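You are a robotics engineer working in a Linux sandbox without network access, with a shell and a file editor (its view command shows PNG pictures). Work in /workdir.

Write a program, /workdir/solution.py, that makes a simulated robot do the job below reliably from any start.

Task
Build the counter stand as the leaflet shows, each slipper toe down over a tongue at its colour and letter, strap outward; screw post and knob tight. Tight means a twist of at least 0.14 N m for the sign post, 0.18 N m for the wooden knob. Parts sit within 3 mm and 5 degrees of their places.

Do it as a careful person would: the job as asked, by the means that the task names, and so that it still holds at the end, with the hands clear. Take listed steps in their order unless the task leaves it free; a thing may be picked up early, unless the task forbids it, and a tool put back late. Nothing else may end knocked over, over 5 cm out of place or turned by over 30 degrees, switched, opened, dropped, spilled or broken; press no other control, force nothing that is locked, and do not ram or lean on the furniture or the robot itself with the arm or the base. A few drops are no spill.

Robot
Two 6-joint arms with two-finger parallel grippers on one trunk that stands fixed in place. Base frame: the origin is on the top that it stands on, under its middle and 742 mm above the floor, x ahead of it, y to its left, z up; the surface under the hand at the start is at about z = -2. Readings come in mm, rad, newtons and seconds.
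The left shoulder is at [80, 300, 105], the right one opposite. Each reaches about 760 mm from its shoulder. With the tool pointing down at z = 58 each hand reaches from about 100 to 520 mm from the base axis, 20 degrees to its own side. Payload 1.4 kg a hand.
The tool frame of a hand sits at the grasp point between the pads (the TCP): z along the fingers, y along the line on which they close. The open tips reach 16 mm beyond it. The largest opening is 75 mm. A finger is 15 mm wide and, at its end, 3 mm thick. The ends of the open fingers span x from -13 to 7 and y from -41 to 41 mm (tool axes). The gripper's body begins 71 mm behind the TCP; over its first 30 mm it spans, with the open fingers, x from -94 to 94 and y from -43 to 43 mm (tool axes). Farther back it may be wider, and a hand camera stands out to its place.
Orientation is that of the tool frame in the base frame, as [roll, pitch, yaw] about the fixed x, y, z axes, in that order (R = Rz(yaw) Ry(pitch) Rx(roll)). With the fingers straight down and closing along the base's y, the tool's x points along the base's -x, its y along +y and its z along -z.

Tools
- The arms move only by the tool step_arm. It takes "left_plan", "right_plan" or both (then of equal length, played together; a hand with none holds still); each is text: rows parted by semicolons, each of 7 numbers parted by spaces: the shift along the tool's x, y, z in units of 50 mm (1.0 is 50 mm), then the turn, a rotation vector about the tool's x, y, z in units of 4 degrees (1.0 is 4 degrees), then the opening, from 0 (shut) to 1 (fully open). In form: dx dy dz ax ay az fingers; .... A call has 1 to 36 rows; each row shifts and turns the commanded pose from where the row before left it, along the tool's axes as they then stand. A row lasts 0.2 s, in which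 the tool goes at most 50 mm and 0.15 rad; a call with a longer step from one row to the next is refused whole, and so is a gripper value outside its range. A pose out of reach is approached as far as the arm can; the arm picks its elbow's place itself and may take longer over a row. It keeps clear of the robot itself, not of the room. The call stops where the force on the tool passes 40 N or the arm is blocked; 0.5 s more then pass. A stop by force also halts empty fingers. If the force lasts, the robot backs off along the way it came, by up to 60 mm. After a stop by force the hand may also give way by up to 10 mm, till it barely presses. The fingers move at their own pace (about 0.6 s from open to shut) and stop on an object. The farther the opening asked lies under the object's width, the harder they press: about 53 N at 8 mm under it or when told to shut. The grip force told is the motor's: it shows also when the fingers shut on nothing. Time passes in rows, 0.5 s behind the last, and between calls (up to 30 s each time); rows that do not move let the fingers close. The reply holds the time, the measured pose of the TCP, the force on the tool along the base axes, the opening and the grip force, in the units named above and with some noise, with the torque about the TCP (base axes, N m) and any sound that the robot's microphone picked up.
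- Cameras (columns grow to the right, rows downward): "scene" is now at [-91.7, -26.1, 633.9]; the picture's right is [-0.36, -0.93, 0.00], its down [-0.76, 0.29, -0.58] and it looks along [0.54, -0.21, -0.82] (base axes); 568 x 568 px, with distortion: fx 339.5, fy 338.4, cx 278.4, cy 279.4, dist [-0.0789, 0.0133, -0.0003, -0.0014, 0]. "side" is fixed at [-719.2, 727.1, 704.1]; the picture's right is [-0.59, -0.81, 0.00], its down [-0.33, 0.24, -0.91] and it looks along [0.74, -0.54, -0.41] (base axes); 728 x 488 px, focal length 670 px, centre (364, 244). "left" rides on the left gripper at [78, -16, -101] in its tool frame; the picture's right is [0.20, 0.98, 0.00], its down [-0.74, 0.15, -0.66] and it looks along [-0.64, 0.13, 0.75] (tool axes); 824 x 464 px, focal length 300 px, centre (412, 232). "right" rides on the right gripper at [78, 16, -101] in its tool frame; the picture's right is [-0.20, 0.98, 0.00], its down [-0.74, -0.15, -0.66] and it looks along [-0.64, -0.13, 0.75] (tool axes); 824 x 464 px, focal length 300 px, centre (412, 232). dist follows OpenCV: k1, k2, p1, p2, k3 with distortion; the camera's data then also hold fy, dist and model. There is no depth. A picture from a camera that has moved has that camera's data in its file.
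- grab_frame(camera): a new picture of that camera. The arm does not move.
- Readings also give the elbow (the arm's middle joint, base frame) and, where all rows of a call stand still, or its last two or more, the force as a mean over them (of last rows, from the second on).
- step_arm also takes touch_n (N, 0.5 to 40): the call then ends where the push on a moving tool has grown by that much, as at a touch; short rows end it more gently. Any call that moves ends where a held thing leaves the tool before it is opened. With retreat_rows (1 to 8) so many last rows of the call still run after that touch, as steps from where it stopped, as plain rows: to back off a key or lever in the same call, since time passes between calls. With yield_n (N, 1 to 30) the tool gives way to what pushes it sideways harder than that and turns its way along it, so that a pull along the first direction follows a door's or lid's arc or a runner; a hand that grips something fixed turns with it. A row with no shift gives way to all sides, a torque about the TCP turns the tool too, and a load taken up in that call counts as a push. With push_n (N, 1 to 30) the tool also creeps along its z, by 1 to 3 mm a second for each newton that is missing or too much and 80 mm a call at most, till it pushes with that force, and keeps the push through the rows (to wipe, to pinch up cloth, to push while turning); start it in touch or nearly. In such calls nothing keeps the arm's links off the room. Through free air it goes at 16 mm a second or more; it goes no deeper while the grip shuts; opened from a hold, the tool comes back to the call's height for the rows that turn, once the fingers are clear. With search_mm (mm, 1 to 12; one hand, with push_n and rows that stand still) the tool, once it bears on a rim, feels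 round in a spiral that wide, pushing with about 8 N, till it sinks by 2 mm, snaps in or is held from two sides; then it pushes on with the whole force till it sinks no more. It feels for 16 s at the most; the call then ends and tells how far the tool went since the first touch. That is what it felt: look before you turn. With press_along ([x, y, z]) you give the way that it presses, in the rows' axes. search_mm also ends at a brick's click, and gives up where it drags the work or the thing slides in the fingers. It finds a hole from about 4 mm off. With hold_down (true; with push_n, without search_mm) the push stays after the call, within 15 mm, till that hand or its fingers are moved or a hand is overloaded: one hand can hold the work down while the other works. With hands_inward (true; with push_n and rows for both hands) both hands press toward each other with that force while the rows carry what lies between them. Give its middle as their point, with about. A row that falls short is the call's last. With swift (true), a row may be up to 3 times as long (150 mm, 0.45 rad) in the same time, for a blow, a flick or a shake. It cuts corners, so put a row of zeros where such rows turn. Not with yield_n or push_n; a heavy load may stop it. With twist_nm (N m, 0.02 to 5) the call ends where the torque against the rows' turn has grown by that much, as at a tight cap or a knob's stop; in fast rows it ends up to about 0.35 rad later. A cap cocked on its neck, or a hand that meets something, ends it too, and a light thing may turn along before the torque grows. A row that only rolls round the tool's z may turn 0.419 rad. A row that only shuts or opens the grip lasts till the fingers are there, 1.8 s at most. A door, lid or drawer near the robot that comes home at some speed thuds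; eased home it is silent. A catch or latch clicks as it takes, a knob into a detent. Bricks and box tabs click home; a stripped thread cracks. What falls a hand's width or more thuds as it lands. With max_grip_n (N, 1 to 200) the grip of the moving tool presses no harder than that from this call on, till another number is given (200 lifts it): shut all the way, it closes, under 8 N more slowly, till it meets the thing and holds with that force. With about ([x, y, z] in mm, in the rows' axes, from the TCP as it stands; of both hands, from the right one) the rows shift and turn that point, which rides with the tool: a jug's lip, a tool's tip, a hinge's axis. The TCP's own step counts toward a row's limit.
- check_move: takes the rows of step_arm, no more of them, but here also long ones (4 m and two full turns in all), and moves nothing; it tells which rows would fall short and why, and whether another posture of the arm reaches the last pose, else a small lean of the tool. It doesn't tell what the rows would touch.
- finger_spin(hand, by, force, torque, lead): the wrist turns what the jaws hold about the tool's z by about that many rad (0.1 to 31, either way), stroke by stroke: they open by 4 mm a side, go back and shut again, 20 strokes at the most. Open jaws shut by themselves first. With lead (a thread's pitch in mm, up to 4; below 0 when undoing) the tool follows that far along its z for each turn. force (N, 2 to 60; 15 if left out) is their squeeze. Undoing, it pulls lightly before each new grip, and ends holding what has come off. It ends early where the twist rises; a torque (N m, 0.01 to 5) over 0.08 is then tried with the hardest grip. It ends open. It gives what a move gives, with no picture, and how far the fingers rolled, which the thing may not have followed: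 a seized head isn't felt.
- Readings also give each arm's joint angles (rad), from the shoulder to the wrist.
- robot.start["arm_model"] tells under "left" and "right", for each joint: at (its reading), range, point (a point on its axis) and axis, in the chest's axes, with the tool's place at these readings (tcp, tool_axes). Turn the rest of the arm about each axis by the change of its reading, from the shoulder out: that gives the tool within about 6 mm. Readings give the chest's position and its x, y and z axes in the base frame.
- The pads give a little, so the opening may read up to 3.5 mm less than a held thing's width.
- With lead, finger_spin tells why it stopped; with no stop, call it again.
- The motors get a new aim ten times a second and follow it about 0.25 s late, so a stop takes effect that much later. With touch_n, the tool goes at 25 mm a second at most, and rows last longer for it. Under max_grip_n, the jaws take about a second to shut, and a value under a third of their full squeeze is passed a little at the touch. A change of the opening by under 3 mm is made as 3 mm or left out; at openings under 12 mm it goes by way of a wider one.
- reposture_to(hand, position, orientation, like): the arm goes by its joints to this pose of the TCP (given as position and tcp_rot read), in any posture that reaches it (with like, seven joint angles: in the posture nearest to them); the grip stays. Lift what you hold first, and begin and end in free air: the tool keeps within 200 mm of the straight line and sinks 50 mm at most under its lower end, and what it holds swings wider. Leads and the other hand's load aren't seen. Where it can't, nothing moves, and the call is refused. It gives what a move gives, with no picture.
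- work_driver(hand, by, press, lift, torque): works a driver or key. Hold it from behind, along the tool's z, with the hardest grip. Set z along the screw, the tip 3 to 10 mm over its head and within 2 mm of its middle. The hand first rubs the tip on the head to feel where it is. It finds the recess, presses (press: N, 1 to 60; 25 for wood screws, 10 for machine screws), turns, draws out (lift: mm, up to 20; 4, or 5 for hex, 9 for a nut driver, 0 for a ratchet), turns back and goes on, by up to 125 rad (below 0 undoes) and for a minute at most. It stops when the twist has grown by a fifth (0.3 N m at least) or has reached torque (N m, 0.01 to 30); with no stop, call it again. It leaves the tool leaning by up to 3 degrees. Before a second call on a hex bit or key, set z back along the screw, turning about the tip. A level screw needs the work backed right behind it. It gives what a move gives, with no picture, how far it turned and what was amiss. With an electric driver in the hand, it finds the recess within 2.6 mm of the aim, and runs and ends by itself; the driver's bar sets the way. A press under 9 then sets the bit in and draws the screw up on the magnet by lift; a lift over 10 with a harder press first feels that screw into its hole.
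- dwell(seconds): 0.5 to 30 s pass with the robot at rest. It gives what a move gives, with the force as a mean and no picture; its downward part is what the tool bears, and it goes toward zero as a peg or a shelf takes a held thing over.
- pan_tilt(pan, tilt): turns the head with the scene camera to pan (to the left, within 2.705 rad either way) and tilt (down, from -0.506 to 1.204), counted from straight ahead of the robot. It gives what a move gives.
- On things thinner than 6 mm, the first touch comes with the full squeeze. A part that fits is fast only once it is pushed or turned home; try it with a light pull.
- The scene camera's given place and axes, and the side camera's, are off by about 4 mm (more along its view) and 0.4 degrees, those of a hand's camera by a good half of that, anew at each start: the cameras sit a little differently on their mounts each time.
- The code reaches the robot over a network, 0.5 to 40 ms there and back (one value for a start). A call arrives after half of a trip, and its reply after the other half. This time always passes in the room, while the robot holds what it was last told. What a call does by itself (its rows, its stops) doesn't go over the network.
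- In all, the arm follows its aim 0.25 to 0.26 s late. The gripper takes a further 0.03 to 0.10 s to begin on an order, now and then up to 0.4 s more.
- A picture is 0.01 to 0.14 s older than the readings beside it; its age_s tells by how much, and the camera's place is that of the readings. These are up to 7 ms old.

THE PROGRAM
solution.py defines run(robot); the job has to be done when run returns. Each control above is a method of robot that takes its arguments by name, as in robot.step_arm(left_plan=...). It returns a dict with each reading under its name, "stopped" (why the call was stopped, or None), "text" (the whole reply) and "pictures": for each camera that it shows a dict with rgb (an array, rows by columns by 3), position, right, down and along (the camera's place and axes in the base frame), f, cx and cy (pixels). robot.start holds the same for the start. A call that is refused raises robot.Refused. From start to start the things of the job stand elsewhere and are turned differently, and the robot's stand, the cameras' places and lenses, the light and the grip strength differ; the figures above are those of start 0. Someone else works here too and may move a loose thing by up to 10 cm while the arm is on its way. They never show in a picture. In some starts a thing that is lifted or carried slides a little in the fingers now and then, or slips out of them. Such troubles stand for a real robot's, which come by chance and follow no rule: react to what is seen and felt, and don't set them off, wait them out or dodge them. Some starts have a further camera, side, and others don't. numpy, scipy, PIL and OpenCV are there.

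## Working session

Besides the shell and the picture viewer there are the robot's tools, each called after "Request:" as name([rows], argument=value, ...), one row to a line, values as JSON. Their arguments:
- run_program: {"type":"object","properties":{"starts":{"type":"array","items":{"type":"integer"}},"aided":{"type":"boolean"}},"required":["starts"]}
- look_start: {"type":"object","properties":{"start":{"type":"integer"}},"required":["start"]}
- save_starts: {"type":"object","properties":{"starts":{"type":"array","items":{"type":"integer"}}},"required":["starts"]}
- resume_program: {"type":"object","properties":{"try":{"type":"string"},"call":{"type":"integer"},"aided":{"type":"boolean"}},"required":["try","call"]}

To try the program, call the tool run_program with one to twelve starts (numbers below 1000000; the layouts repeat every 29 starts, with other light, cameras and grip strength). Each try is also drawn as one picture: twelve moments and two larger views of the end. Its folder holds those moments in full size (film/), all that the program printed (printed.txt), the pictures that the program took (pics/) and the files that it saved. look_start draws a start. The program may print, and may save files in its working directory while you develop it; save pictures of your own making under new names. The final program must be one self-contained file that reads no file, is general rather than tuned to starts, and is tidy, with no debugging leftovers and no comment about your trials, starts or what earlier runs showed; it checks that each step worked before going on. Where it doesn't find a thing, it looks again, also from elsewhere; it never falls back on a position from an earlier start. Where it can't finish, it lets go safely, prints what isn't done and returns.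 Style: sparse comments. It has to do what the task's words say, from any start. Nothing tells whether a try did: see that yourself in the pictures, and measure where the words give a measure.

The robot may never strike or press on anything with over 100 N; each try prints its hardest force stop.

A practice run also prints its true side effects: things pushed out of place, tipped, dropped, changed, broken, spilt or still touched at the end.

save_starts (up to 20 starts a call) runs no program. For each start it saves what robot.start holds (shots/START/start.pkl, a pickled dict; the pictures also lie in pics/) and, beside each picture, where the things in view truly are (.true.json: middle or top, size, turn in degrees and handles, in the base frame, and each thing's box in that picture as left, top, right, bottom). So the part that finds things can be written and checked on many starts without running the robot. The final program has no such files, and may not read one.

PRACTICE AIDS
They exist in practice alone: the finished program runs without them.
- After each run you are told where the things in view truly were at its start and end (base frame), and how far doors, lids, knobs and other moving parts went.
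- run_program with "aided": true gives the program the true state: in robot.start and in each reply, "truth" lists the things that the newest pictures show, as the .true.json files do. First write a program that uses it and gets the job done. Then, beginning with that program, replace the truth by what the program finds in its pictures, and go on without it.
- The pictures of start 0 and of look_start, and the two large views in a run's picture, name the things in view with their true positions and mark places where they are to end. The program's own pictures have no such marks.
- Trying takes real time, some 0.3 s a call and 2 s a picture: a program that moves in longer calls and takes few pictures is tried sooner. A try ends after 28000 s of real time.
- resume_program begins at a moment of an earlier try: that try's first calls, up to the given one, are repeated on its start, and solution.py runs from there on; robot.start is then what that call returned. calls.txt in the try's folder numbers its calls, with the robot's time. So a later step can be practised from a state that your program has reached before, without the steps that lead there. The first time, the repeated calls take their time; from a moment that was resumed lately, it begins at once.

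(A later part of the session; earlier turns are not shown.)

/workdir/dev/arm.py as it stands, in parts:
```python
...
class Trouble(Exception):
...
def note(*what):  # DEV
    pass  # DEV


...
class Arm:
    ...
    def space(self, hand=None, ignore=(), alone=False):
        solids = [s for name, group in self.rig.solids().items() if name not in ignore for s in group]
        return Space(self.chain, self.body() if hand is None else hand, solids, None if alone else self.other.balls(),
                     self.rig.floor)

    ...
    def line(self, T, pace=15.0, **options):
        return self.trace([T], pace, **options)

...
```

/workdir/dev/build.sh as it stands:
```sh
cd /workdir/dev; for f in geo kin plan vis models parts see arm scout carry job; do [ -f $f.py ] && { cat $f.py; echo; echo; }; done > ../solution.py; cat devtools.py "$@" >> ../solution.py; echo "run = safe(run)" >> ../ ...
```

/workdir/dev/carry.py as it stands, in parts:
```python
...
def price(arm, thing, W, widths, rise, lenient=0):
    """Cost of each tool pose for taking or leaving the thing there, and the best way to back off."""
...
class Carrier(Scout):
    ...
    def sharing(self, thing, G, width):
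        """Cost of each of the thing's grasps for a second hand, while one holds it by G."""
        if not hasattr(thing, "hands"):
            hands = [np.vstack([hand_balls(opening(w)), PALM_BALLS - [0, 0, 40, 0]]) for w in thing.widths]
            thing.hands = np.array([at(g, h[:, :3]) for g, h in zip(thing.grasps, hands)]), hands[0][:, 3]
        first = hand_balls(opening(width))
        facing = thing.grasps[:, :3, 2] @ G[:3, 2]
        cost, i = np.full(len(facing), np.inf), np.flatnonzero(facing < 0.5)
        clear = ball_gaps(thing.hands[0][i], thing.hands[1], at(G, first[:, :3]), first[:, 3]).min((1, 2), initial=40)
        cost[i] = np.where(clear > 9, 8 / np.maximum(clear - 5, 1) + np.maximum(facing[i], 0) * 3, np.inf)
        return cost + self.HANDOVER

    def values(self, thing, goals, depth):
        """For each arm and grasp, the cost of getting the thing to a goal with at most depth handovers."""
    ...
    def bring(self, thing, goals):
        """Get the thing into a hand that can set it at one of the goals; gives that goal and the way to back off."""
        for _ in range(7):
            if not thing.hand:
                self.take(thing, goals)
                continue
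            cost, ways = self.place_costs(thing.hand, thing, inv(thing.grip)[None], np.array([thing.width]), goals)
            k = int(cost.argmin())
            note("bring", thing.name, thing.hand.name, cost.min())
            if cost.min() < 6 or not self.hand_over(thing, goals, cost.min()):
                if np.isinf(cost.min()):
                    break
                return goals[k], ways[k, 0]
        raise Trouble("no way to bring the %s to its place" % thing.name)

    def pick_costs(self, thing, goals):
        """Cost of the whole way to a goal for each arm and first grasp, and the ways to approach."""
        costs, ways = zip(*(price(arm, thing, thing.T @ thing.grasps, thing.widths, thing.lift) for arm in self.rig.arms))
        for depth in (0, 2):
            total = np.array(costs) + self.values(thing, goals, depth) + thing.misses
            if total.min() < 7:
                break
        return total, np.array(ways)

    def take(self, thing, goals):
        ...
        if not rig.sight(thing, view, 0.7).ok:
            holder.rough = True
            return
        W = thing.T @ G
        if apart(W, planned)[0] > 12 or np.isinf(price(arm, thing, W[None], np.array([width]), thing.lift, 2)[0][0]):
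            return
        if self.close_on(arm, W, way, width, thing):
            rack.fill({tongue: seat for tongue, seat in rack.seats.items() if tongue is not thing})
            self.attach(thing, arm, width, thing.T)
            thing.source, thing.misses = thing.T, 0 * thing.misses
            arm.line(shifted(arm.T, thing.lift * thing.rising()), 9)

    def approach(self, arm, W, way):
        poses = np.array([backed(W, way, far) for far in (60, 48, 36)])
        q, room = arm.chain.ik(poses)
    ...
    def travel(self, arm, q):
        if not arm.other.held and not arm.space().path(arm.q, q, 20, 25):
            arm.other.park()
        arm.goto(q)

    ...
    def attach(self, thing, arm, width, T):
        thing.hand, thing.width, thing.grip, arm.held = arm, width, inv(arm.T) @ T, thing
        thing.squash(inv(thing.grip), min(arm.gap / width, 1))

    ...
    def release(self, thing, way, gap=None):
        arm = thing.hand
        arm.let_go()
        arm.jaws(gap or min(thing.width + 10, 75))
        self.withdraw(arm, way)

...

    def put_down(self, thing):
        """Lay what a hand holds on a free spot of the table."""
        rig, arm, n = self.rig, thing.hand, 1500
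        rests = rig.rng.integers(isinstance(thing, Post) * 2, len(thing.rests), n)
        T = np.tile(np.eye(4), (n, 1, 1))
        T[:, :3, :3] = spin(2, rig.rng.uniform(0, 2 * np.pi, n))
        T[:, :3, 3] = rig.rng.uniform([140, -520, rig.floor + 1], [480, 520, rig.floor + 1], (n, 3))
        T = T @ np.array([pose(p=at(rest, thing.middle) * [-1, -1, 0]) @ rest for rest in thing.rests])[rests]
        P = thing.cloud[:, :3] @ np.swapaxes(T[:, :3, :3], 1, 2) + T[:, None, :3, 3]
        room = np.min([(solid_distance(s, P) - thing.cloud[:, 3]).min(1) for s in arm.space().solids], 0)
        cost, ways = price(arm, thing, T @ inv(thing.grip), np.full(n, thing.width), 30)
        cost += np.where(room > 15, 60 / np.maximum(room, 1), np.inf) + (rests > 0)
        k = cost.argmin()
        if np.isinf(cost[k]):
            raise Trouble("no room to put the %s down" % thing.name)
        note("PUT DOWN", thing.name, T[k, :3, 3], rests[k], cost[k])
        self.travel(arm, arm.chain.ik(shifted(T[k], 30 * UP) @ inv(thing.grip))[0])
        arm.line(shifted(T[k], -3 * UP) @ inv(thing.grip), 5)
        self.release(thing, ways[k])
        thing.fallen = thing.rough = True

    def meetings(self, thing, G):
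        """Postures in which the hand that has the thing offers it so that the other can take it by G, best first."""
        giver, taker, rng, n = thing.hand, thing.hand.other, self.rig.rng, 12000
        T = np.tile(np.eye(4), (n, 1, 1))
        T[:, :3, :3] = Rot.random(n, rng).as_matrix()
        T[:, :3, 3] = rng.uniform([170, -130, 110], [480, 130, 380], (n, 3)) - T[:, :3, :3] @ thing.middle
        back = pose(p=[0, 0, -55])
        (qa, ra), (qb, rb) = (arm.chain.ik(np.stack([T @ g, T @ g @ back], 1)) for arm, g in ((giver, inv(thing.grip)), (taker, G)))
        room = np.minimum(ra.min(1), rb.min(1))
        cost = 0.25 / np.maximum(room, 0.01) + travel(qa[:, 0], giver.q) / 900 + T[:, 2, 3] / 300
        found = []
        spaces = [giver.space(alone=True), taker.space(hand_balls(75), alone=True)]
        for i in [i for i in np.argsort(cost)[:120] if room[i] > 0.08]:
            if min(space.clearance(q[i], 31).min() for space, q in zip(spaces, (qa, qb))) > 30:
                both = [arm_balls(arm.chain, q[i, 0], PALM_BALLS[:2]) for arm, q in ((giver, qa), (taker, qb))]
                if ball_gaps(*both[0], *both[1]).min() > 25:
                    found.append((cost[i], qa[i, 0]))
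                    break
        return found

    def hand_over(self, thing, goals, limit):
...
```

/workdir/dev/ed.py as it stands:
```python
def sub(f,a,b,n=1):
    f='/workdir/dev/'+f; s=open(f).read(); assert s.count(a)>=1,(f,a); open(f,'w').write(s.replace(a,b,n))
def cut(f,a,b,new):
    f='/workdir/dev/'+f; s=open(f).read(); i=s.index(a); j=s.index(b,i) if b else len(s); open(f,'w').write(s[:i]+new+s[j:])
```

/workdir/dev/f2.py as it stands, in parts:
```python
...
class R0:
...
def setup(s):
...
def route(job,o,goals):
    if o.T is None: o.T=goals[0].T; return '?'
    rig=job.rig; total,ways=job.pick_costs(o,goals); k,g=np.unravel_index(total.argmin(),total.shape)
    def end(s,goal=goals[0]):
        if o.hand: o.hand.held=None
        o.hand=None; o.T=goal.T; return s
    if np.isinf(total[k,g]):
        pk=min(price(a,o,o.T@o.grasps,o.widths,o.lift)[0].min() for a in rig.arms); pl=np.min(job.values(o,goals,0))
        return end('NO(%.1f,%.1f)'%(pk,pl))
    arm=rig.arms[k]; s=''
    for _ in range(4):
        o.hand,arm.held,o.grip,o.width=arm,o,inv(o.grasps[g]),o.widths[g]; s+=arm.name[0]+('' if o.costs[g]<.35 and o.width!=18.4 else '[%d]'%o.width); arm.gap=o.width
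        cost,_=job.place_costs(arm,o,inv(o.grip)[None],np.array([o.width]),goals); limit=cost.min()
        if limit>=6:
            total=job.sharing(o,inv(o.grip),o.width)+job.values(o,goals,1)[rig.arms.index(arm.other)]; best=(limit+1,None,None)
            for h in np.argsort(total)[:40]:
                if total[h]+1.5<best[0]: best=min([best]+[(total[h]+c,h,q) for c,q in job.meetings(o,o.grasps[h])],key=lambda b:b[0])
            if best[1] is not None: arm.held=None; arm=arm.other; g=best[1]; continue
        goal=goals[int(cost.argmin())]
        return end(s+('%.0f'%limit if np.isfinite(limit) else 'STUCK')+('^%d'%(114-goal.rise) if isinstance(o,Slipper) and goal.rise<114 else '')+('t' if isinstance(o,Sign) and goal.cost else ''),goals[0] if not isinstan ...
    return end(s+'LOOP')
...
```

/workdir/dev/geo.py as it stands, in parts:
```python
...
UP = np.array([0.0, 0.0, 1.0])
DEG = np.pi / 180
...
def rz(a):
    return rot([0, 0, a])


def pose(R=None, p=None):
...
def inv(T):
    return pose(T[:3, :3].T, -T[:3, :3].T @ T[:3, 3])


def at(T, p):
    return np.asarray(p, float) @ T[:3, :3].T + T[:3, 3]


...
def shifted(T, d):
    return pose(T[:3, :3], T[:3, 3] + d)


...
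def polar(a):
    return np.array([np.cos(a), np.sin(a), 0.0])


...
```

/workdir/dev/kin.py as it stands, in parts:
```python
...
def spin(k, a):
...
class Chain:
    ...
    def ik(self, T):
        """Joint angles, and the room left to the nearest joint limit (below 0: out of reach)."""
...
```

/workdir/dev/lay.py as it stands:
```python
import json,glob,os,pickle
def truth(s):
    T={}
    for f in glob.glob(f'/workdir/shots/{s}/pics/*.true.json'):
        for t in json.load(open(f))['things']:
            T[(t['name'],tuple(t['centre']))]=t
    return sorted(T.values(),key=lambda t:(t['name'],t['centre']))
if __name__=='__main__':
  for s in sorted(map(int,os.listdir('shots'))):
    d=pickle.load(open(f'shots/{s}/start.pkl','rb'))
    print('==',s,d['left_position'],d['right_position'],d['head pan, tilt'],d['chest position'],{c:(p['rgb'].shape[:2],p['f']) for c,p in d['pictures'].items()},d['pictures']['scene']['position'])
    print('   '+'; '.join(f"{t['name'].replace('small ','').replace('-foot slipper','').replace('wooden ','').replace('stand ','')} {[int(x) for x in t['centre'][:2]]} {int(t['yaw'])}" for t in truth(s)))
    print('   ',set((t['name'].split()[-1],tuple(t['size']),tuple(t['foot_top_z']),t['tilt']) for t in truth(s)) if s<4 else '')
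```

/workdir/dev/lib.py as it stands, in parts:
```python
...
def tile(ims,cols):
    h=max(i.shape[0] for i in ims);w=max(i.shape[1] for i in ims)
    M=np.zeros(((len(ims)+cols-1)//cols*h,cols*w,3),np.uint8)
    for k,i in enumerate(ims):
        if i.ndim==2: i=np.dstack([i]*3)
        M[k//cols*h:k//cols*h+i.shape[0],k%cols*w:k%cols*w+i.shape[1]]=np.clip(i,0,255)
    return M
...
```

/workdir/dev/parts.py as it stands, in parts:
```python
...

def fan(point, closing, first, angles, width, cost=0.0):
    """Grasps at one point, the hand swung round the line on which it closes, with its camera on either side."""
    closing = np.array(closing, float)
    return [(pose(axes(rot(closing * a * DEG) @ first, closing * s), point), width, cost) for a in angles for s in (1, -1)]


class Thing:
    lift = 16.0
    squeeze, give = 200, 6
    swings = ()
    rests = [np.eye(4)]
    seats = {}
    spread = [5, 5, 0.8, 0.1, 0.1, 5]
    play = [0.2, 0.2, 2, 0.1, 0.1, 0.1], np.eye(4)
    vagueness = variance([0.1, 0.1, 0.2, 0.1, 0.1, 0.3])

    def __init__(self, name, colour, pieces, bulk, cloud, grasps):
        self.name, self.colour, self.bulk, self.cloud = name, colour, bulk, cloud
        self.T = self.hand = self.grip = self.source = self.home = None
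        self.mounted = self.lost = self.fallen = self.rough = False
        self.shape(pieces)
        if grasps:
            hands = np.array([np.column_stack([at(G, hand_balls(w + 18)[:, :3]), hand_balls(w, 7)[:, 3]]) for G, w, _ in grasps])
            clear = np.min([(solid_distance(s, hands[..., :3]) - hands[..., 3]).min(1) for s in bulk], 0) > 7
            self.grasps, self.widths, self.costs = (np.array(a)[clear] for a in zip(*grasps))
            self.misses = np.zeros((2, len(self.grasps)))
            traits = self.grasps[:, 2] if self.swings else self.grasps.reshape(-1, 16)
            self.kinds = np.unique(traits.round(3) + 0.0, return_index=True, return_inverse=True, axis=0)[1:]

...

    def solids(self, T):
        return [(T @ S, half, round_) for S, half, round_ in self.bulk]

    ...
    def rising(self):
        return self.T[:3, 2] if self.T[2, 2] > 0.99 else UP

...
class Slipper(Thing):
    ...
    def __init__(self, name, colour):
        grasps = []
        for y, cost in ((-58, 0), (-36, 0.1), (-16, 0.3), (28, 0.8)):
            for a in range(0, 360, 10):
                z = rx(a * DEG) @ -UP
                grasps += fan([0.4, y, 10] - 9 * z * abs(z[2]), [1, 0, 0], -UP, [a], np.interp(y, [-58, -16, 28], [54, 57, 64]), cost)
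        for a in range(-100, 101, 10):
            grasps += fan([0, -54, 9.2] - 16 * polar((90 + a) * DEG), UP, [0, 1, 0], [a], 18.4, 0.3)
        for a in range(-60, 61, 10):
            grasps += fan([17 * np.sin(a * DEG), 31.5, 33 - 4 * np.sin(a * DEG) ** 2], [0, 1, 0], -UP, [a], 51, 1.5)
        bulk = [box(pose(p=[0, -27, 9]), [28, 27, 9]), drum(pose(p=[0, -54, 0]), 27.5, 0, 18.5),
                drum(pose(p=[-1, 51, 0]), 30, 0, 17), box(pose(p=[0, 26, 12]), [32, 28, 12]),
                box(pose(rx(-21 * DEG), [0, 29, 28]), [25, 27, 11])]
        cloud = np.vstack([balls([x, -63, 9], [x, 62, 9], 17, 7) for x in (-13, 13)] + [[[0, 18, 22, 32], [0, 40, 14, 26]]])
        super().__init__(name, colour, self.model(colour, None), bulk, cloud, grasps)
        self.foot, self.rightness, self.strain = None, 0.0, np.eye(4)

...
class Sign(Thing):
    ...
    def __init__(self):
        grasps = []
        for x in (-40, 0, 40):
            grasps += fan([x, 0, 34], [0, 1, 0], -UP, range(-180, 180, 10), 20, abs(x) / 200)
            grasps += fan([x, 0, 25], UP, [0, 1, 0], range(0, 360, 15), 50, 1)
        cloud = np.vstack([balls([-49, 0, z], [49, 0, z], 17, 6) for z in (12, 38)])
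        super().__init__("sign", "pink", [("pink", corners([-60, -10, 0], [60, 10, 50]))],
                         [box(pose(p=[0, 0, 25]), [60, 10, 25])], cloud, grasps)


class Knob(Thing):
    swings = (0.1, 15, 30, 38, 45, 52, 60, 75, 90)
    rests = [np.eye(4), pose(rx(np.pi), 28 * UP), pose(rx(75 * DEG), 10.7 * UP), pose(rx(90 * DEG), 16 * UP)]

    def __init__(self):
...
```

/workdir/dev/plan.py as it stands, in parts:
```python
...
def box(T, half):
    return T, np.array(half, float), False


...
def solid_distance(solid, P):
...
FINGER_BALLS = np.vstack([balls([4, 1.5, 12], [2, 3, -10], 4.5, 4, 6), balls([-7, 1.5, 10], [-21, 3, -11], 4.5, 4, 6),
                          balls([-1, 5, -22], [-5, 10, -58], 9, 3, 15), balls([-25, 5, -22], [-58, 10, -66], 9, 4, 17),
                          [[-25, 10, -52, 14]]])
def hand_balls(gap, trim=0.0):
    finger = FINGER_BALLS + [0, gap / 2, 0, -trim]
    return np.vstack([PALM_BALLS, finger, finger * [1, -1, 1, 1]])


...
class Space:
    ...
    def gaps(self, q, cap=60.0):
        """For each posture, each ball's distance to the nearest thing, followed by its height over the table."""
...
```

```bash
cd /workdir/dev; cat > e.py <<'EOF'
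from ed import *
cut('parts.py','''        grasps = []
        for y, cost in ((-58, 0)''','''        bulk = [box(pose(p=[0, -27, 9])''','''        grasps = []
        for y, width, cost in ((-58, 54, 0), (-36, 55.5, 0.1), (-16, 57, 0.3), (22, 64, 0.8), (42, 64, 1)):
            grasps += fan([0.4, y, 10], [1, 0, 0], -UP, range(0, 360, 10), width, cost)
        grasps = [(above(G, 0), width, cost) for G, width, cost in grasps]
        for a in range(-100, 101, 10):
            grasps += fan([0, -54, 9.2] - 16 * polar((90 + a) * DEG), UP, [0, 1, 0], [a], 18.4, 0.3)
        for a in range(-70, 71, 10):
            grasps += [(above(G, 17), 54, MAKESHIFT) for G, _, _ in fan([12 * np.sin(a * DEG), 31.5, 20], [0, 1, 0], -UP, [a], 0)]
''')
sub('parts.py','''class Thing:
''','''def above(G, z):
    """The grasp raised till fingers that come from above keep clear of the level z."""
    low = (at(G, FINGER_BALLS[:, :3] * [1, 0, 1])[:, 2] - FINGER_BALLS[:, 3]).min()
    return shifted(G, np.clip(z + 2 - low, 0, 16) * UP) if G[2, 2] < -0.2 else G


class Thing:
''')
sub('parts.py','''def fan(''','''MAKESHIFT = 20.0  # cost of a grasp that only serves to move a thing to a better spot


def fan(''')
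sub('parts.py','''for s in bulk], 0) > 7
''','''for s in bulk], 0) > 7
            clear |= np.array([cost for _, _, cost in grasps]) >= MAKESHIFT
''')
sub('parts.py','''            grasps += fan([x, 0, 25], UP, [0, 1, 0], range(0, 360, 15), 50, 1)
''','''            grasps += fan([x, 0, 25], UP, [0, 1, 0], range(0, 360, 15), 50, 1)
            for skew in (-40, -20, 20, 40):
                grasps += fan([x, 0, 42], polar((90 + skew) * DEG), -UP, range(-70, 71, 20), 20 + abs(skew), MAKESHIFT + abs(skew) / 10)
''')
sub('carry.py','''        cost, i = np.full(len(facing), np.inf), np.flatnonzero(facing < 0.5)''','''        cost, i = np.full(len(facing), np.inf), np.flatnonzero((facing < 0.5) & (thing.costs < MAKESHIFT))''')
sub('carry.py','''            total = np.array(costs) + self.values(thing, goals, depth) + thing.misses
''','''            total = np.array(costs) + np.minimum(self.values(thing, goals, depth), MAKESHIFT + thing.costs) + thing.misses
''')
sub('f2.py',"    arm=rig.arms[k]; s=''","    if total[k,g]>MAKESHIFT: return end('SHIFT%d'%total[k,g]+('' if np.min(job.values(o,goals,0))<20 else 'NOPLACE'))\n    arm=rig.arms[k]; s=''")
EOF
python3 e.py
cat > fall.sh <<'EOF'
export OMP_NUM_THREADS=1 OPENBLAS_NUM_THREADS=1; (timeout 550 python3 f2.py 0 1 2 3 4 5 6 7 8 9 10 11 41 13 14 > /tmp/fa.txt 2>&1 &  timeout 550 python3 f2.py 15 16 17 18 19 20 21 22 23 24 25 26 27 28 > /tmp/fb.txt 2>&1; wait); cat /tmp/fa.txt /tmp/fb.txt | sed 's/\] 6 [^|]*|/]/'
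EOF
sh fall.sh
```

```text
0 [ 394. -194.] r3 l[64]r1 lr[18]1 SHIFT30 rl[18]1 l1 | r1/126 r5t r4/113 7s
1 [402. 194.] r0 lr[64]l2 lr5^30 NO(inf,0.7) lr[18]0 l1 | l1/131 l1 l5/119 6s
2 [ 406. -135.] r[64]l1 l[64]r1 lr[18]1 rl[64]r[18]1 rl[18]0 l1 | r1/132 rl1 r5/119 10s
3 [ 366. -195.] rl1 r[64]l[18]0 l[64]1 SHIFT28 r1 lr[18]1 | r1/125 r2t r5/113 6s
4 [ 360. -126.] rl[64]r[18]0 lr1 lr[18]1 rl[64]r5^30 rl[18]0 l1 | r1/132 r3t r5/114 8s
5 [519. 129.] rl[18]2 lr[18]4^30 lr6^45 rl[18]0 l1 lr[64]l1 | l1/125 rl0 SHIFT20/119 10s
6 [376. 105.] lr[18]0 lr[18]1 l[64]r1 rl4^30 rl[18]0 lr[64]l[18]1 | r1/132 rl[50]1 l5/120 9s
7 [ 538. -187.] r1 l[64]r1 lr[18]2^15 rl[64]r[18]4^30 rl[18]1 l1 | r1/132 rl1 SHIFT20/119 7s
8 [355. 122.] l[64]r[18]0 l[64]r1 lr[18]1 rl4^30 rl[18]0 l[64]2 | r1/132 l3t l3/114 5s
9 [400. 150.] r0 l[64]r[18]3^30 lr[18]4^30 rl[18]1 l1 l4^15 | l1/132 l1 l5/119 5s
10 [ 551. -207.] r1 lr[18]2^15 l[64]r4^30 r[64]l[18]1 r[64]l1 l[64]r1 | r1/125 rl[50]1 SHIFT20/114 6s
11 [ 362. -169.] rl[18]1 lr2 lr[18]2 SHIFT29 rl[18]0 l1 | r1/126 r2t r5/114 6s
41 [422. 163.] lr[18]0 l[64]r1 lr[18]4^30 rl4^30 rl[18]1 lr[64]l[18]1 | l1/131 l2t l3/120 7s
13 [370. 180.] l[64]r[18]0 lr[18]1 l[64]r1 rl4^30 rl[18]1 lrl[18]1 | l1/126 NO(inf,0.6) l5/114 8s
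14 [ 369. -143.] r1 lr[18]1 r[64]l[18]1 SHIFT24 r[64]l1 l1 | r1/132 rl1 r3/120 7s
15 [522. 144.] rl[18]0 l1 l1 SHIFT26 lr[18]4^30 SHIFT20NOPLACE | l1/126 l1 SHIFT20/119 9s
16 [ 390. -157.] r[64]2 l[64]r1 lr[18]1 rl[64]r[18]1 rl[18]0 l1 | r1/132 r3t r3/119 7s
17 [360. 161.] l[64]r[18]0 lr[18]1 l[64]r1 r[64]l4^30 rl[18]0 lr[64]l[18]1 | r2/126 l2t l5/114 8s
18 [375. 205.] lr[18]0 l[64]2 lr[64]l[18]1 r[64]l4^30 rl[18]1 lr[64]l[18]1 | l1/126 l3t l5/113 9s
19 [408. 137.] lr[18]0 l[64]r1 lr[64]l[18]1 SHIFT27 lr[64]l[18]1 l[64]4^15 | l1/132 l2t SHIFT20/120 8s
20 [ 279. -208.] rl[18]0 lr[18]1 rl[18]1 SHIFT24 r[64]l1 l2 | r2/114 SHIFT23 r6/102 8s
21 [418. 173.] r0 lr[18]2^15 lr[18]4^30 rl[18]0 l1 lr[18]2^15 | l1/131 lr1 l5/119 7s
22 [303. 133.] r[64]l1 lr[18]2 lr[18]2^15 r[64]l4^15 rl[18]1 l[64]4^15 | r1/126 lr[50]2t l5/120 7s
23 [368. 265.] rl0 lr[64]l2 lr[64]l[18]1 rl[64]r[18]0 l2 l[64]r1 | l1/126 l3t l5/107 8s
24 [393. 236.] l[64]r[18]0 lr[18]1 lr[18]4^30 r[64]l4^30 rl[18]1 lr[64]l[18]1 | l1/126 l3t l5/113 7s
25 [374. 160.] lr[18]0 l[64]r1 lr[18]4^30 r[64]l5^30 rl[18]1 lr[64]STUCK | l1/131 l3t l5/114 7s
26 [ 344. -181.] r[64]l0 l[64]r1 r[64]2 SHIFT28 rl[18]1 l1 | r1/131 r3t r5/108 5s
27 [287. 230.] r0 lr[18]2^15 lr[18]4^30 rl[18]1 lr[18]1 lr[18]2^15 | r2/113 l1 l6/90 5s
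28 [366. 133.] rl0 l[64]r4^30 lr[64]l[18]1 rl[64]r[18]0 r1 lr[64]l[18]1 | l1/132 lr0 l3/114 12s
```

```bash
cd /workdir/dev; cat > e.py <<'EOF'
from ed import *
cut('carry.py','    def put_down(self','    def meetings(','''    def put_down(self, thing, goals=None):
        """Lay what a hand holds on a free spot of the table, from which it can be brought to the goals."""
        rig, arm, n = self.rig, thing.hand, 3000
        rests = rig.rng.integers(isinstance(thing, Post) * 2, len(thing.rests), n)
        T = np.tile(np.eye(4), (n, 1, 1))
        T[:, :3, :3] = spin(2, rig.rng.uniform(0, 2 * np.pi, n))
        T[:, :3, 3] = rig.rng.uniform([140, -560, rig.floor + 1], [520, 560, rig.floor + 1], (n, 3))
        T = T @ np.array([pose(p=at(rest, thing.middle) * [-1, -1, 0]) @ rest for rest in thing.rests])[rests]
        P = thing.cloud[:, :3] @ np.swapaxes(T[:, :3, :3], 1, 2) + T[:, None, :3, 3]
        room = np.min([(solid_distance(s, P) - thing.cloud[:, 3]).min(1) for s in arm.space().solids], 0)
        cost, ways = price(arm, thing, T @ inv(thing.grip), np.full(n, thing.width), 30, 2)
        cost += np.where(room > 10, 40 / np.maximum(room, 1), np.inf) + 4 * (rests > 0)
        spots = np.argsort(cost + rig.rng.uniform(0, 2, n))[:min(np.isfinite(cost).sum(), 80)]
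        if not len(spots):
            raise Trouble("no room to put the %s down" % thing.name)
        values = self.values(thing, goals, 2) if goals else ()
        for k in spots if goals else ():
            cost[k] += min(50, *((price(a, thing, T[k] @ thing.grasps, thing.widths, thing.lift)[0] + v).min() for a, v in zip(rig.arms, values)))
        k = spots[cost[spots].argmin()]
        note("PUT DOWN", thing.name, T[k, :3, 3], rests[k], cost[k])
        self.travel(arm, arm.chain.ik(shifted(T[k], 30 * UP) @ inv(thing.grip))[0])
        arm.line(shifted(T[k], -2 * UP) @ inv(thing.grip), 5)
        self.release(thing, ways[k])
        thing.rough, thing.fallen = True, rests[k] > 0 or isinstance(thing, Tongue)

''')
sub('carry.py','''            if cost.min() < 6 or not self.hand_over(thing, goals, cost.min()):
                if np.isinf(cost.min()):
                    break
                return goals[k], ways[k, 0]
''','''            if cost.min() < 6 or not self.hand_over(thing, goals, cost.min()):
                if np.isfinite(cost.min()):
                    return goals[k], ways[k, 0]
                self.put_down(thing, goals)
''')
sub('carry.py','for _ in range(7):\n            if not thing.hand','for _ in range(9):\n            if not thing.hand')
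sub('carry.py','''            self.attach(thing, arm, width, thing.T)
''','''            self.attach(thing, arm, width, thing.T @ thing.turned_by(G))
''')
sub('carry.py','''thing.lift * thing.rising()), 9)
''','''thing.lift * thing.rising()), 9)
            if total[k, g] > MAKESHIFT:
                self.put_down(thing, goals)
''')
sub('parts.py','''    def solids(self, T):''','''    def turned_by(self, G):
        return np.eye(4)

    def solids(self, T):''')
sub('parts.py','''[60, 10, 25])], cloud, grasps)
''','''[60, 10, 25])], cloud, grasps)

    def turned_by(self, G):
        """Fingers that close askew turn the sign square to themselves."""
        skew = np.arctan(-G[0, 1] / G[1, 1]) if abs(G[1, 1]) > 0.5 else 0
        return pose(rz(skew), G[:3, 3]) @ pose(p=-G[:3, 3])
''')
EOF
python3 e.py; sh build.sh t15.py
cat > f3.py <<'EOF'
from f2 import *
for s,n in [(1,'purple slipper 2'),(13,'sign')]:
    rig,job,nt,val=setup(s); o=rig.things[n]
    for a in rig.arms:
        q,room=a.chain.ik(o.T@o.grasps)
        for g in np.flatnonzero((room>-.15)&(o.costs>=20))[:14]:
            sp=a.space(hand_balls(min(o.widths[g]+10,75),7),[o.name],True); G=sp.gaps(q[g])[0].reshape(2,-1)
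            print(s,a.name,g,o.grasps[g][:3,3],o.grasps[g][:3,2],o.widths[g],'room %.2f'%room[g],q[g],G.min(1),G.argmin(1))
EOF
python3 f3.py
```

```text
1 left 289 [-11.28  31.5   31.36] [ 0.94  0.   -0.34] 54.0 room 0.56 [-0.78  0.93  1.28 -0.04  0.93 -0.51] [-11.94 -33.78] [29 28]
1 left 291 [-10.39  31.5   32.96] [ 0.87  0.   -0.5 ] 54.0 room 0.53 [-0.74  0.97  1.06  0.35  0.81 -0.65] [-17.03  -9.55] [12 28]
1 left 293 [-9.19 31.5  34.28] [ 0.77  0.   -0.64] 54.0 room 0.18 [-0.71  1.09  0.71  0.73  0.67 -0.73] [-26.36  14.95] [12 28]
1 right 289 [-11.28  31.5   31.36] [ 0.94  0.   -0.34] 54.0 room 0.89 [ 0.56  0.66  1.87 -0.6  -0.29  0.11] [-11.94 -33.78] [29 28]
1 right 291 [-10.39  31.5   32.96] [ 0.87  0.   -0.5 ] 54.0 room 1.17 [ 0.54  0.66  1.7  -0.24 -0.26  0.15] [-16.11  -9.55] [29 28]
1 right 293 [-9.19 31.5  34.28] [ 0.77  0.   -0.64] 54.0 room 0.94 [ 0.53  0.71  1.47  0.11 -0.22  0.19] [ 1.7  14.95] [29 28]
1 right 295 [-7.71 31.5  35.26] [ 0.64  0.   -0.77] 54.0 room 0.63 [ 0.51  0.83  1.16  0.48 -0.17  0.21] [ 5.82 26.  ] [29 30]
1 right 297 [-6.   31.5  35.89] [ 0.5   0.   -0.87] 54.0 room 0.11 [ 0.5   1.07  0.64  0.92 -0.13  0.22] [ 3.91 26.  ] [29 30]
13 left 125 [-40.   0.  42.] [-0.47 -0.17 -0.87] 40 room -0.14 [-0.17  1.11  0.67  1.09 -0.45 -2.15] [28.1  32.34] [15 34]
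13 left 128 [-40.   0.  42.] [-0.72 -0.26 -0.64] 40 room 0.22 [-0.2   1.05  0.75  0.79 -0.71  0.81] [34.22 22.68] [28 28]
13 left 130 [-40.   0.  42.] [-0.88 -0.32 -0.34] 40 room 0.50 [-0.13  0.89  1.28  0.06 -0.98  0.58] [  6.29 -23.14] [14 28]
13 left 144 [-40.   0.  42.] [-0.59 -0.49 -0.64] 60 room 0.64 [-0.25  0.84  1.17  0.36 -0.47  0.44] [14.6  22.68] [28 28]
13 left 146 [-40.   0.  42.] [-0.72 -0.6  -0.34] 60 room 0.85 [-0.19  0.74  1.61 -0.35 -0.63  0.27] [ 13.57 -23.14] [28 28]
13 left 245 [ 0.  0. 42.] [ 0.72 -0.6  -0.34] 60 room 0.21 [-0.52  1.13  0.74  0.82  1.18 -1.08] [ 17.66 -23.14] [12 28]
13 left 246 [ 0.  0. 42.] [ 0.72 -0.6  -0.34] 60 room 0.09 [-0.57  1.25  0.81  0.75  1.2   1.92] [-10.64  -9.41] [12 21]
13 left 248 [ 0.  0. 42.] [ 0.59 -0.49 -0.64] 60 room -0.10 [-0.54  1.32  0.43  1.21  0.86  1.81] [ 1.9  26.97] [12 21]
13 left 287 [ 0.  0. 42.] [-0.47 -0.17 -0.87] 40 room -0.06 [-0.09  1.09  0.71  1.11 -0.47 -2.07] [-11.61  32.34] [14 34]
13 left 289 [ 0.  0. 42.] [-0.72 -0.26 -0.64] 40 room -0.12 [-0.03  0.98  1.13  0.62 -0.79 -2.12] [-28.37  26.97] [15 23]
13 left 290 [ 0.  0. 42.] [-0.72 -0.26 -0.64] 40 room 0.25 [-0.13  1.03  0.78  0.84 -0.75  0.89] [-2.42 22.68] [28 28]
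13 left 292 [ 0.  0. 42.] [-0.88 -0.32 -0.34] 40 room 0.44 [-0.05  0.88  1.28  0.16 -1.04  0.67] [-36.34 -23.14] [14 28]
13 left 306 [ 0.  0. 42.] [-0.59 -0.49 -0.64] 60 room 0.69 [-0.17  0.81  1.22  0.38 -0.52  0.5 ] [ 4.14 22.68] [29 28]
13 left 308 [ 0.  0. 42.] [-0.72 -0.6  -0.34] 60 room 0.78 [-0.11  0.72  1.64 -0.33 -0.71  0.32] [  8.9  -23.14] [29 28]
13 right 83 [-40.   0.  42.] [ 0.72 -0.6  -0.34] 60 room 0.57 [ 0.55  1.03  1.1  -0.19  0.3  -0.11] [-29.19 -23.14] [12 28]
13 right 99 [-40.   0.  42.] [ 0.88 -0.32 -0.34] 40 room 0.25 [ 0.48  1.18  0.78  0.07  0.69 -0.31] [ -1.07 -23.14] [12 28]
13 right 245 [ 0.  0. 42.] [ 0.72 -0.6  -0.34] 60 room 0.34 [ 0.61  1.15  0.87 -0.09  0.25 -0.09] [-39.42 -23.14] [12 28]
13 right 392 [40.  0. 42.] [ 0.72 -0.6  -0.34] 60 room -0.11 [ 0.67  1.37  0.42  0.14  0.19 -0.07] [-10.6  -23.14] [11 28]
```

Request:
run_program(starts=[16,21,3,6], aided=true)

```text
start 16: the program ran to its end; ended at 1110 s after 479 calls; force stops 0; side effects: stand tongue3 is still touched; picture: runs/022_start16/film.png
truly, at the start (base frame, mm): stand base middle [390.0, -157.0, 12.0], turned -90.0 degrees; small orange right-foot slipper middle [377.0, -538.0, 16.0], turned -10.0 degrees; small orange left-foot slipper middle [499.0, 162.0, 16.0], turned 179.0 degrees; small purple right-foot slipper middle [252.0, 275.0, 16.0], turned -18.0 degrees; small purple left-foot slipper middle [509.0, -565.0, 16.0], turned -7.0 degrees; small teal right-foot slipper middle [192.0, -475.0, 16.0], turned 113.0 degrees; small teal left-foot slipper middle [387.0, 247.0, 16.0], turned 173.0 degrees; wooden tongue middle [213.0, 38.0, 59.0], turned -87.0 degrees; wooden tongue middle [247.0, 40.0, 59.0], turned -87.0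 degrees; wooden tongue middle [287.0, 42.0, 59.0], turned -87.0 degrees; wooden tongue middle [333.0, 45.0, 59.0], turned -87.0 degrees; wooden tongue middle [373.0, 47.0, 59.0], turned -87.0 degrees; wooden tongue middle [407.0, 49.0, 59.0], turned -87.0 degrees; stand sign middle [624.0, -176.0, 17.0], turned 38.0 degrees; sign post middle [600.0, -348.0, 132.0], turned -59.0 degrees; wooden knob middle [213.0, -237.0, 6.0], turned -109.0 degrees
truly, at the end (base frame, mm): stand base middle [390.0, -157.0, 12.0], turned -90.0 degrees; small orange right-foot slipper middle [377.0, -538.0, 16.0], turned -10.0 degrees; small orange left-foot slipper middle [499.0, 162.0, 16.0], turned 179.0 degrees; small purple right-foot slipper middle [252.0, 275.0, 16.0], turned -18.0 degrees; small purple left-foot slipper middle [509.0, -565.0, 16.0], turned -7.0 degrees; small teal right-foot slipper middle [192.0, -475.0, 16.0], turned 113.0 degrees; small teal left-foot slipper middle [387.0, 247.0, 16.0], turned 173.0 degrees; wooden tongue middle [390.0, -239.0, 60.0], turned -179.0 degrees; wooden tongue middle [462.0, -115.0, 60.0], turned -60.0 degrees; wooden tongue middle [461.0, -198.0, 60.0], turned -120.0 degrees; wooden tongue middle [383.0, -80.0, 96.0], turned -180.0 degrees; wooden tongue middle [373.0, 47.0, 59.0], turned -87.0 degrees; wooden tongue middle [406.0, 48.0, 59.0], turned -87.0 degrees; stand sign middle [624.0, -176.0, 17.0], turned 38.0 degrees; sign post middle [600.0, -348.0, 132.0], turned -59.0 degrees; wooden knob middle [213.0, -237.0, 6.0], turned -109.0 degrees
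STOP the tongue at teal L the tongue 4 does not go into its slot

start 21: the program ran to its end; ended at 1138 s after 495 calls; force stops 0; side effects: stand tongue5 is still touched; picture: runs/022_start21/film.png
truly, at the start (base frame, mm): stand base middle [418.0, 173.0, 16.0], turned -6.0 degrees; small orange right-foot slipper middle [368.0, -118.0, 20.0], turned -4.0 degrees; small orange left-foot slipper middle [520.0, 530.0, 20.0], turned -179.0 degrees; small purple right-foot slipper middle [163.0, 606.0, 20.0], turned 3.0 degrees; small purple left-foot slipper middle [487.0, -205.0, 20.0], turned -4.0 degrees; small teal right-foot slipper middle [220.0, -190.0, 20.0], turned -147.0 degrees; small teal left-foot slipper middle [368.0, 553.0, 20.0], turned 139.0 degrees; wooden tongue middle [302.0, 387.0, 62.0], turned -102.0 degrees; wooden tongue middle [335.0, 380.0, 62.0], turned -102.0 degrees; wooden tongue middle [374.0, 372.0, 62.0], turned -102.0 degrees; wooden tongue middle [419.0, 362.0, 62.0], turned -102.0 degrees; wooden tongue middle [458.0, 354.0, 62.0], turned -102.0 degrees; wooden tongue middle [491.0, 346.0, 62.0], turned -102.0 degrees; stand sign middle [116.0, 148.0, 21.0], turned -163.0 degrees; sign post middle [628.0, 92.0, 135.0], turned -58.0 degrees; wooden knob middle [228.0, 138.0, 10.0], turned -2.0 degrees
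truly, at the end (base frame, mm): stand base middle [418.0, 173.0, 16.0], turned -6.0 degrees; small orange right-foot slipper middle [368.0, -118.0, 20.0], turned -4.0 degrees; small orange left-foot slipper middle [520.0, 530.0, 20.0], turned -179.0 degrees; small purple right-foot slipper middle [163.0, 606.0, 20.0], turned 3.0 degrees; small purple left-foot slipper middle [487.0, -205.0, 20.0], turned -4.0 degrees; small teal right-foot slipper middle [220.0, -190.0, 20.0], turned -147.0 degrees; small teal left-foot slipper middle [368.0, 553.0, 20.0], turned 139.0 degrees; wooden tongue middle [498.0, 164.0, 63.0], turned -97.0 degrees; wooden tongue middle [451.0, 98.0, 63.0], turned -157.0 degrees; wooden tongue middle [466.0, 239.0, 63.0], turned 144.0 degrees; wooden tongue middle [385.0, 248.0, 63.0], turned -157.0 degrees; wooden tongue middle [456.0, 354.0, 62.0], turned -102.0 degrees; wooden tongue middle [366.0, 111.0, 129.0], turned -38.0 degrees; stand sign middle [116.0, 148.0, 21.0], turned -163.0 degrees; sign post middle [628.0, 92.0, 135.0], turned -58.0 degrees; wooden knob middle [228.0, 138.0, 10.0], turned -2.0 degrees
STOP the tongue at orange R the tongue 1 does not go into its slot

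start 3: the program ran to its end; ended at 1051 s after 580 calls; force stops 0; side effects: none; picture: runs/022_start3/film.png
truly, at the start (base frame, mm): stand base middle [366.0, -195.0, 13.0], turned 89.0 degrees; small orange right-foot slipper middle [363.0, -592.0, 17.0], turned 13.0 degrees; small orange left-foot slipper middle [423.0, 191.0, 17.0], turned -173.0 degrees; small purple right-foot slipper middle [177.0, 185.0, 17.0], turned 176.0 degrees; small purple left-foot slipper middle [581.0, -572.0, 17.0], turned 176.0 degrees; small teal right-foot slipper middle [116.0, -543.0, 17.0], turned -122.0 degrees; small teal left-foot slipper middle [311.0, 170.0, 17.0], turned -163.0 degrees; wooden tongue middle [151.0, -21.0, 59.0], turned -79.0 degrees; wooden tongue middle [184.0, -14.0, 59.0], turned -79.0 degrees; wooden tongue middle [223.0, -6.0, 59.0], turned -79.0 degrees; wooden tongue middle [268.0, 3.0, 59.0], turned -79.0 degrees; wooden tongue middle [308.0, 11.0, 59.0], turned -79.0 degrees; wooden tongue middle [341.0, 18.0, 59.0], turned -79.0 degrees; stand sign middle [343.0, -424.0, 18.0], turned -25.0 degrees; sign post middle [479.0, -396.0, 132.0], turned -80.0 degrees; wooden knob middle [554.0, -371.0, 7.0], turned 130.0 degrees
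truly, at the end (base frame, mm): stand base middle [366.0, -195.0, 13.0], turned 89.0 degrees; small orange right-foot slipper middle [435.0, -251.0, 100.0], turned -116.0 degrees; small orange left-foot slipper middle [439.0, -140.0, 99.0], turned -63.0 degrees; small purple right-foot slipper middle [373.0, -107.0, 101.0], turned -1.0 degrees; small purple left-foot slipper middle [603.0, -596.0, 17.0], turned -167.0 degrees; small teal right-foot slipper middle [116.0, -543.0, 17.0], turned -122.0 degrees; small teal left-foot slipper middle [311.0, 170.0, 17.0], turned -163.0 degrees; wooden tongue middle [369.0, -112.0, 60.0], turned 179.0 degrees; wooden tongue middle [365.0, -277.0, 60.0], turned 179.0 degrees; wooden tongue middle [434.0, -239.0, 61.0], turned -121.0 degrees; wooden tongue middle [437.0, -152.0, 61.0], turned -61.0 degrees; wooden tongue middle [296.0, -233.0, 60.0], turned -61.0 degrees; wooden tongue middle [298.0, -154.0, 60.0], turned -121.0 degrees; stand sign middle [343.0, -424.0, 18.0], turned -25.0 degrees; sign post middle [479.0, -396.0, 132.0], turned -80.0 degrees; wooden knob middle [554.0, -371.0, 7.0], turned 130.0 degrees
STOP the slipper at purple L neither hand can take the purple slipper 1

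start 6: the program ran to its end; ended at 1028 s after 587 calls; force stops 0; side effects: none; picture: runs/022_start6/film.png
truly, at the start (base frame, mm): stand base middle [376.0, 105.0, 20.0], turned -90.0 degrees; small orange right-foot slipper middle [366.0, -208.0, 24.0], turned 2.0 degrees; small orange left-foot slipper middle [490.0, 437.0, 24.0], turned -176.0 degrees; small purple right-foot slipper middle [194.0, 447.0, 24.0], turned 89.0 degrees; small purple left-foot slipper middle [509.0, -249.0, 24.0], turned -13.0 degrees; small teal right-foot slipper middle [90.0, -116.0, 24.0], turned -83.0 degrees; small teal left-foot slipper middle [350.0, 491.0, 24.0], turned 169.0 degrees; wooden tongue middle [283.0, 288.0, 66.0], turned -90.0 degrees; wooden tongue middle [317.0, 287.0, 66.0], turned -90.0 degrees; wooden tongue middle [357.0, 287.0, 66.0], turned -90.0 degrees; wooden tongue middle [403.0, 287.0, 66.0], turned -90.0 degrees; wooden tongue middle [443.0, 287.0, 66.0], turned -90.0 degrees; wooden tongue middle [477.0, 286.0, 66.0], turned -90.0 degrees; stand sign middle [612.0, -95.0, 25.0], turned -109.0 degrees; sign post middle [581.0, 29.0, 139.0], turned -117.0 degrees; wooden knob middle [181.0, -25.0, 14.0], turned 99.0 degrees
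truly, at the end (base frame, mm): stand base middle [376.0, 105.0, 20.0], turned -90.0 degrees; small orange right-foot slipper middle [306.0, 161.0, 107.0], turned 60.0 degrees; small orange left-foot slipper middle [298.0, 51.0, 106.0], turned 120.0 degrees; small purple right-foot slipper middle [367.0, 10.0, 105.0], turned 179.0 degrees; small purple left-foot slipper middle [458.0, 71.0, 107.0], turned -121.0 degrees; small teal right-foot slipper middle [438.0, -35.0, 28.0], turned -122.0 degrees; small teal left-foot slipper middle [350.0, 491.0, 24.0], turned 169.0 degrees; wooden tongue middle [377.0, 187.0, 67.0], turned 180.0 degrees; wooden tongue middle [375.0, 20.0, 67.0], turned 180.0 degrees; wooden tongue middle [449.0, 65.0, 67.0], turned -120.0 degrees; wooden tongue middle [447.0, 146.0, 67.0], turned -60.0 degrees; wooden tongue middle [305.0, 150.0, 68.0], turned -120.0 degrees; wooden tongue middle [303.0, 63.0, 67.0], turned -60.0 degrees; stand sign middle [612.0, -95.0, 25.0], turned -109.0 degrees; sign post middle [581.0, 29.0, 139.0], turned -117.0 degrees; wooden knob middle [181.0, -25.0, 14.0], turned 99.0 degrees
STOP the slipper at teal R neither hand can take the teal slipper 2
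```

```bash
cd /workdir/dev; grep -v " pic \| base \| sight \| settle \|restored\|reply: stopped\| watch \| seek \|lean\|foot" ../runs/022_start16/log.txt | cut -c1-150 | head -70
```

```text
   0.0 CHECKPOINT 0 looking over the table cpu 0
  31.6 stand 0.97 leaflet 0.32 [552.8 193.5 -7.1] 0.04
  37.6 right mount 0.99 [0.8 0.8 -3.4 -0.0 0.0 -0.0 -0.2]
  39.0 right mount 1.00 [-0.69 -0.33 0.78 -0.00 -0.00 0.00 -0.15]
  73.0 left mount 0.97 [-1.6 2.0 1.1 -0.0 -0.0 -0.0 -0.1]
  74.4 left mount 1.00 [-0.62 0.11 0.73 -0.00 -0.00 -0.00 -0.16]
 115.4 leaflet 30.92 1.00 [5.4 -2.5 0.1 -0.0 -0.0 0.0 -0.0]
 120.0 leaflet 115.56 1.00 [10.0 8.1 0.1 0.0 0.0 0.0 -0.1]
 153.0 CHECKPOINT 93 the tongue at purple L cpu 17
 155.4 TAKE tongue 3 right grasp 34 [0.0 0.0 103.0] [-0.77 0.00 -0.64] 4 cost 0.80 0.00
 174.4 closed 3.00 4 60.00 [-1.0 0.3 -1.8] [-1.2 -0.1 -0.3 -0.2 -0.3 -0.1]
 176.3 bring tongue 3 right 0.41
 205.8 slot 0 [0.1 -0.4 -11.6]
 210.9 MOUNTED tongue 3 [-0.03 0.13 -0.50 -0.03 -0.06 0.01]
 210.9 CHECKPOINT 121 the tongue at teal R cpu 21
 212.9 MOVED orange slipper 2 [-5.0 -31.0 -1.4]
 212.9 TAKE tongue 2 right grasp 80 [0.0 0.0 93.0] [0.00 0.50 -0.87] 36 cost 1.23 0.00
 232.5 TAKE tongue 2 right grasp 185 [0.0 0.0 64.0] [0.00 0.34 -0.94] 36 cost 1.86 0.00
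 246.1 TAKE tongue 2 right grasp 80 [0.0 0.0 93.0] [0.00 0.50 -0.87] 36 cost 1.96 0.00
 264.9 TAKE tongue 2 left grasp 15 [0.0 0.0 103.0] [0.64 0.00 -0.77] 4 cost 2.12 0.00
 273.4 closed 3.00 4 60.00 [-0.4 -0.9 -1.8] [1.5 -0.1 0.7 0.1 0.2 -0.1]
 275.3 bring tongue 2 left 1.28
 298.4 slot 0 [0.1 -0.3 -11.6]
 304.0 MOUNTED tongue 2 [-0.2 -0.1 0.1 -1.1 -0.2 0.1]
 304.0 CHECKPOINT 175 the tongue at purple R cpu 31
 305.8 MOVED sign [-37.3 -30.8 -0.3]
 305.8 TAKE tongue 1 right grasp 32 [0.0 0.0 103.0] [-0.64 0.00 -0.77] 4 cost 0.80 0.00
 319.2 closed 3.00 4 60.30 [-1.0 0.3 -1.0] [-1.0 0.5 -1.0 -0.2 -0.1 0.3]
 321.1 bring tongue 1 right 0.40
 350.6 slot 0 [0.0 0.2 -12.1]
 355.8 MOUNTED tongue 1 [-0.04 0.04 -0.52 -0.02 -0.09 0.00]
 355.8 CHECKPOINT 202 the tongue at teal L cpu 34
 357.5 TAKE tongue 4 right grasp 34 [0.0 0.0 103.0] [-0.77 0.00 -0.64] 4 cost 0.80 0.00
 377.2 closed 3.00 4 60.00 [-1.2 0.2 -1.9] [-1.0 -1.0 -0.3 0.2 -0.1 -0.0]
 379.1 bring tongue 4 right 0.39
 412.0 slot 0 [-6.5 -3.8 -1.3]
 413.7    reply: right hand out of reach, approached as far as the arm can row 14 (row 14: the arm would meet the other arm; short by 9.0 mm and 0.0 r
 418.1 right out of reach
 428.4 slot 1 [-2.0 3.0 -0.8]
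 444.9 slot 2 [-3.4 4.5 -0.2]
 461.3 slot 3 [-1.5 1.4 0.2]
 477.5 slot 4 [-1.3 2.3 -0.2]
 494.5 slot 5 [-1.4 0.8 0.3]
 510.6 slot 6 [-3.2 1.9 -1.2]
 526.8 slot 7 [-0.6 0.6 -3.1]
 543.0 slot 8 [-1.2 0.7 -3.4]
 560.3 slot 9 [0.43 -0.19 0.80]
 560.3 TROUBLE the tongue 4 does not go into its slot
 562.3 bring tongue 4 right 0.39
 580.9 slot 0 [-1.8 2.1 0.1]
 598.4 slot 1 [0.3 -1.2 2.7]
 615.3 slot 2 [-0.68 1.00 -0.86]
 632.0 slot 3 [-0.4 -1.8 1.2]
 648.2 slot 4 [0.3 0.4 -2.3]
 666.1 slot 5 [0.1 -0.1 8.4]
 683.5 slot 6 [0.7 2.4 3.7]
 700.6 slot 7 [1.2 1.0 6.2]
 717.8 slot 8 [0.4 3.0 2.2]
 735.9 slot 9 [0.7 1.9 10.7]
 735.9 TROUBLE the tongue 4 does not go into its slot
 735.9 TROUBLE no room to put the tongue 4 down
 735.9 bring tongue 4 right 0.39
 757.2 slot 0 [1.3 3.7 7.5]
 775.1 slot 1 [1.2 0.5 9.4]
 793.1 slot 2 [1.3 4.1 6.5]
 810.6 slot 3 [1.9 0.0 9.2]
 828.4 slot 4 [0.9 2.7 5.2]
 846.2 slot 5 [1.8 2.0 9.2]
 864.3 slot 6 [1.9 5.1 7.1]
 882.5 slot 7 [2.9 1.6 8.1]
```

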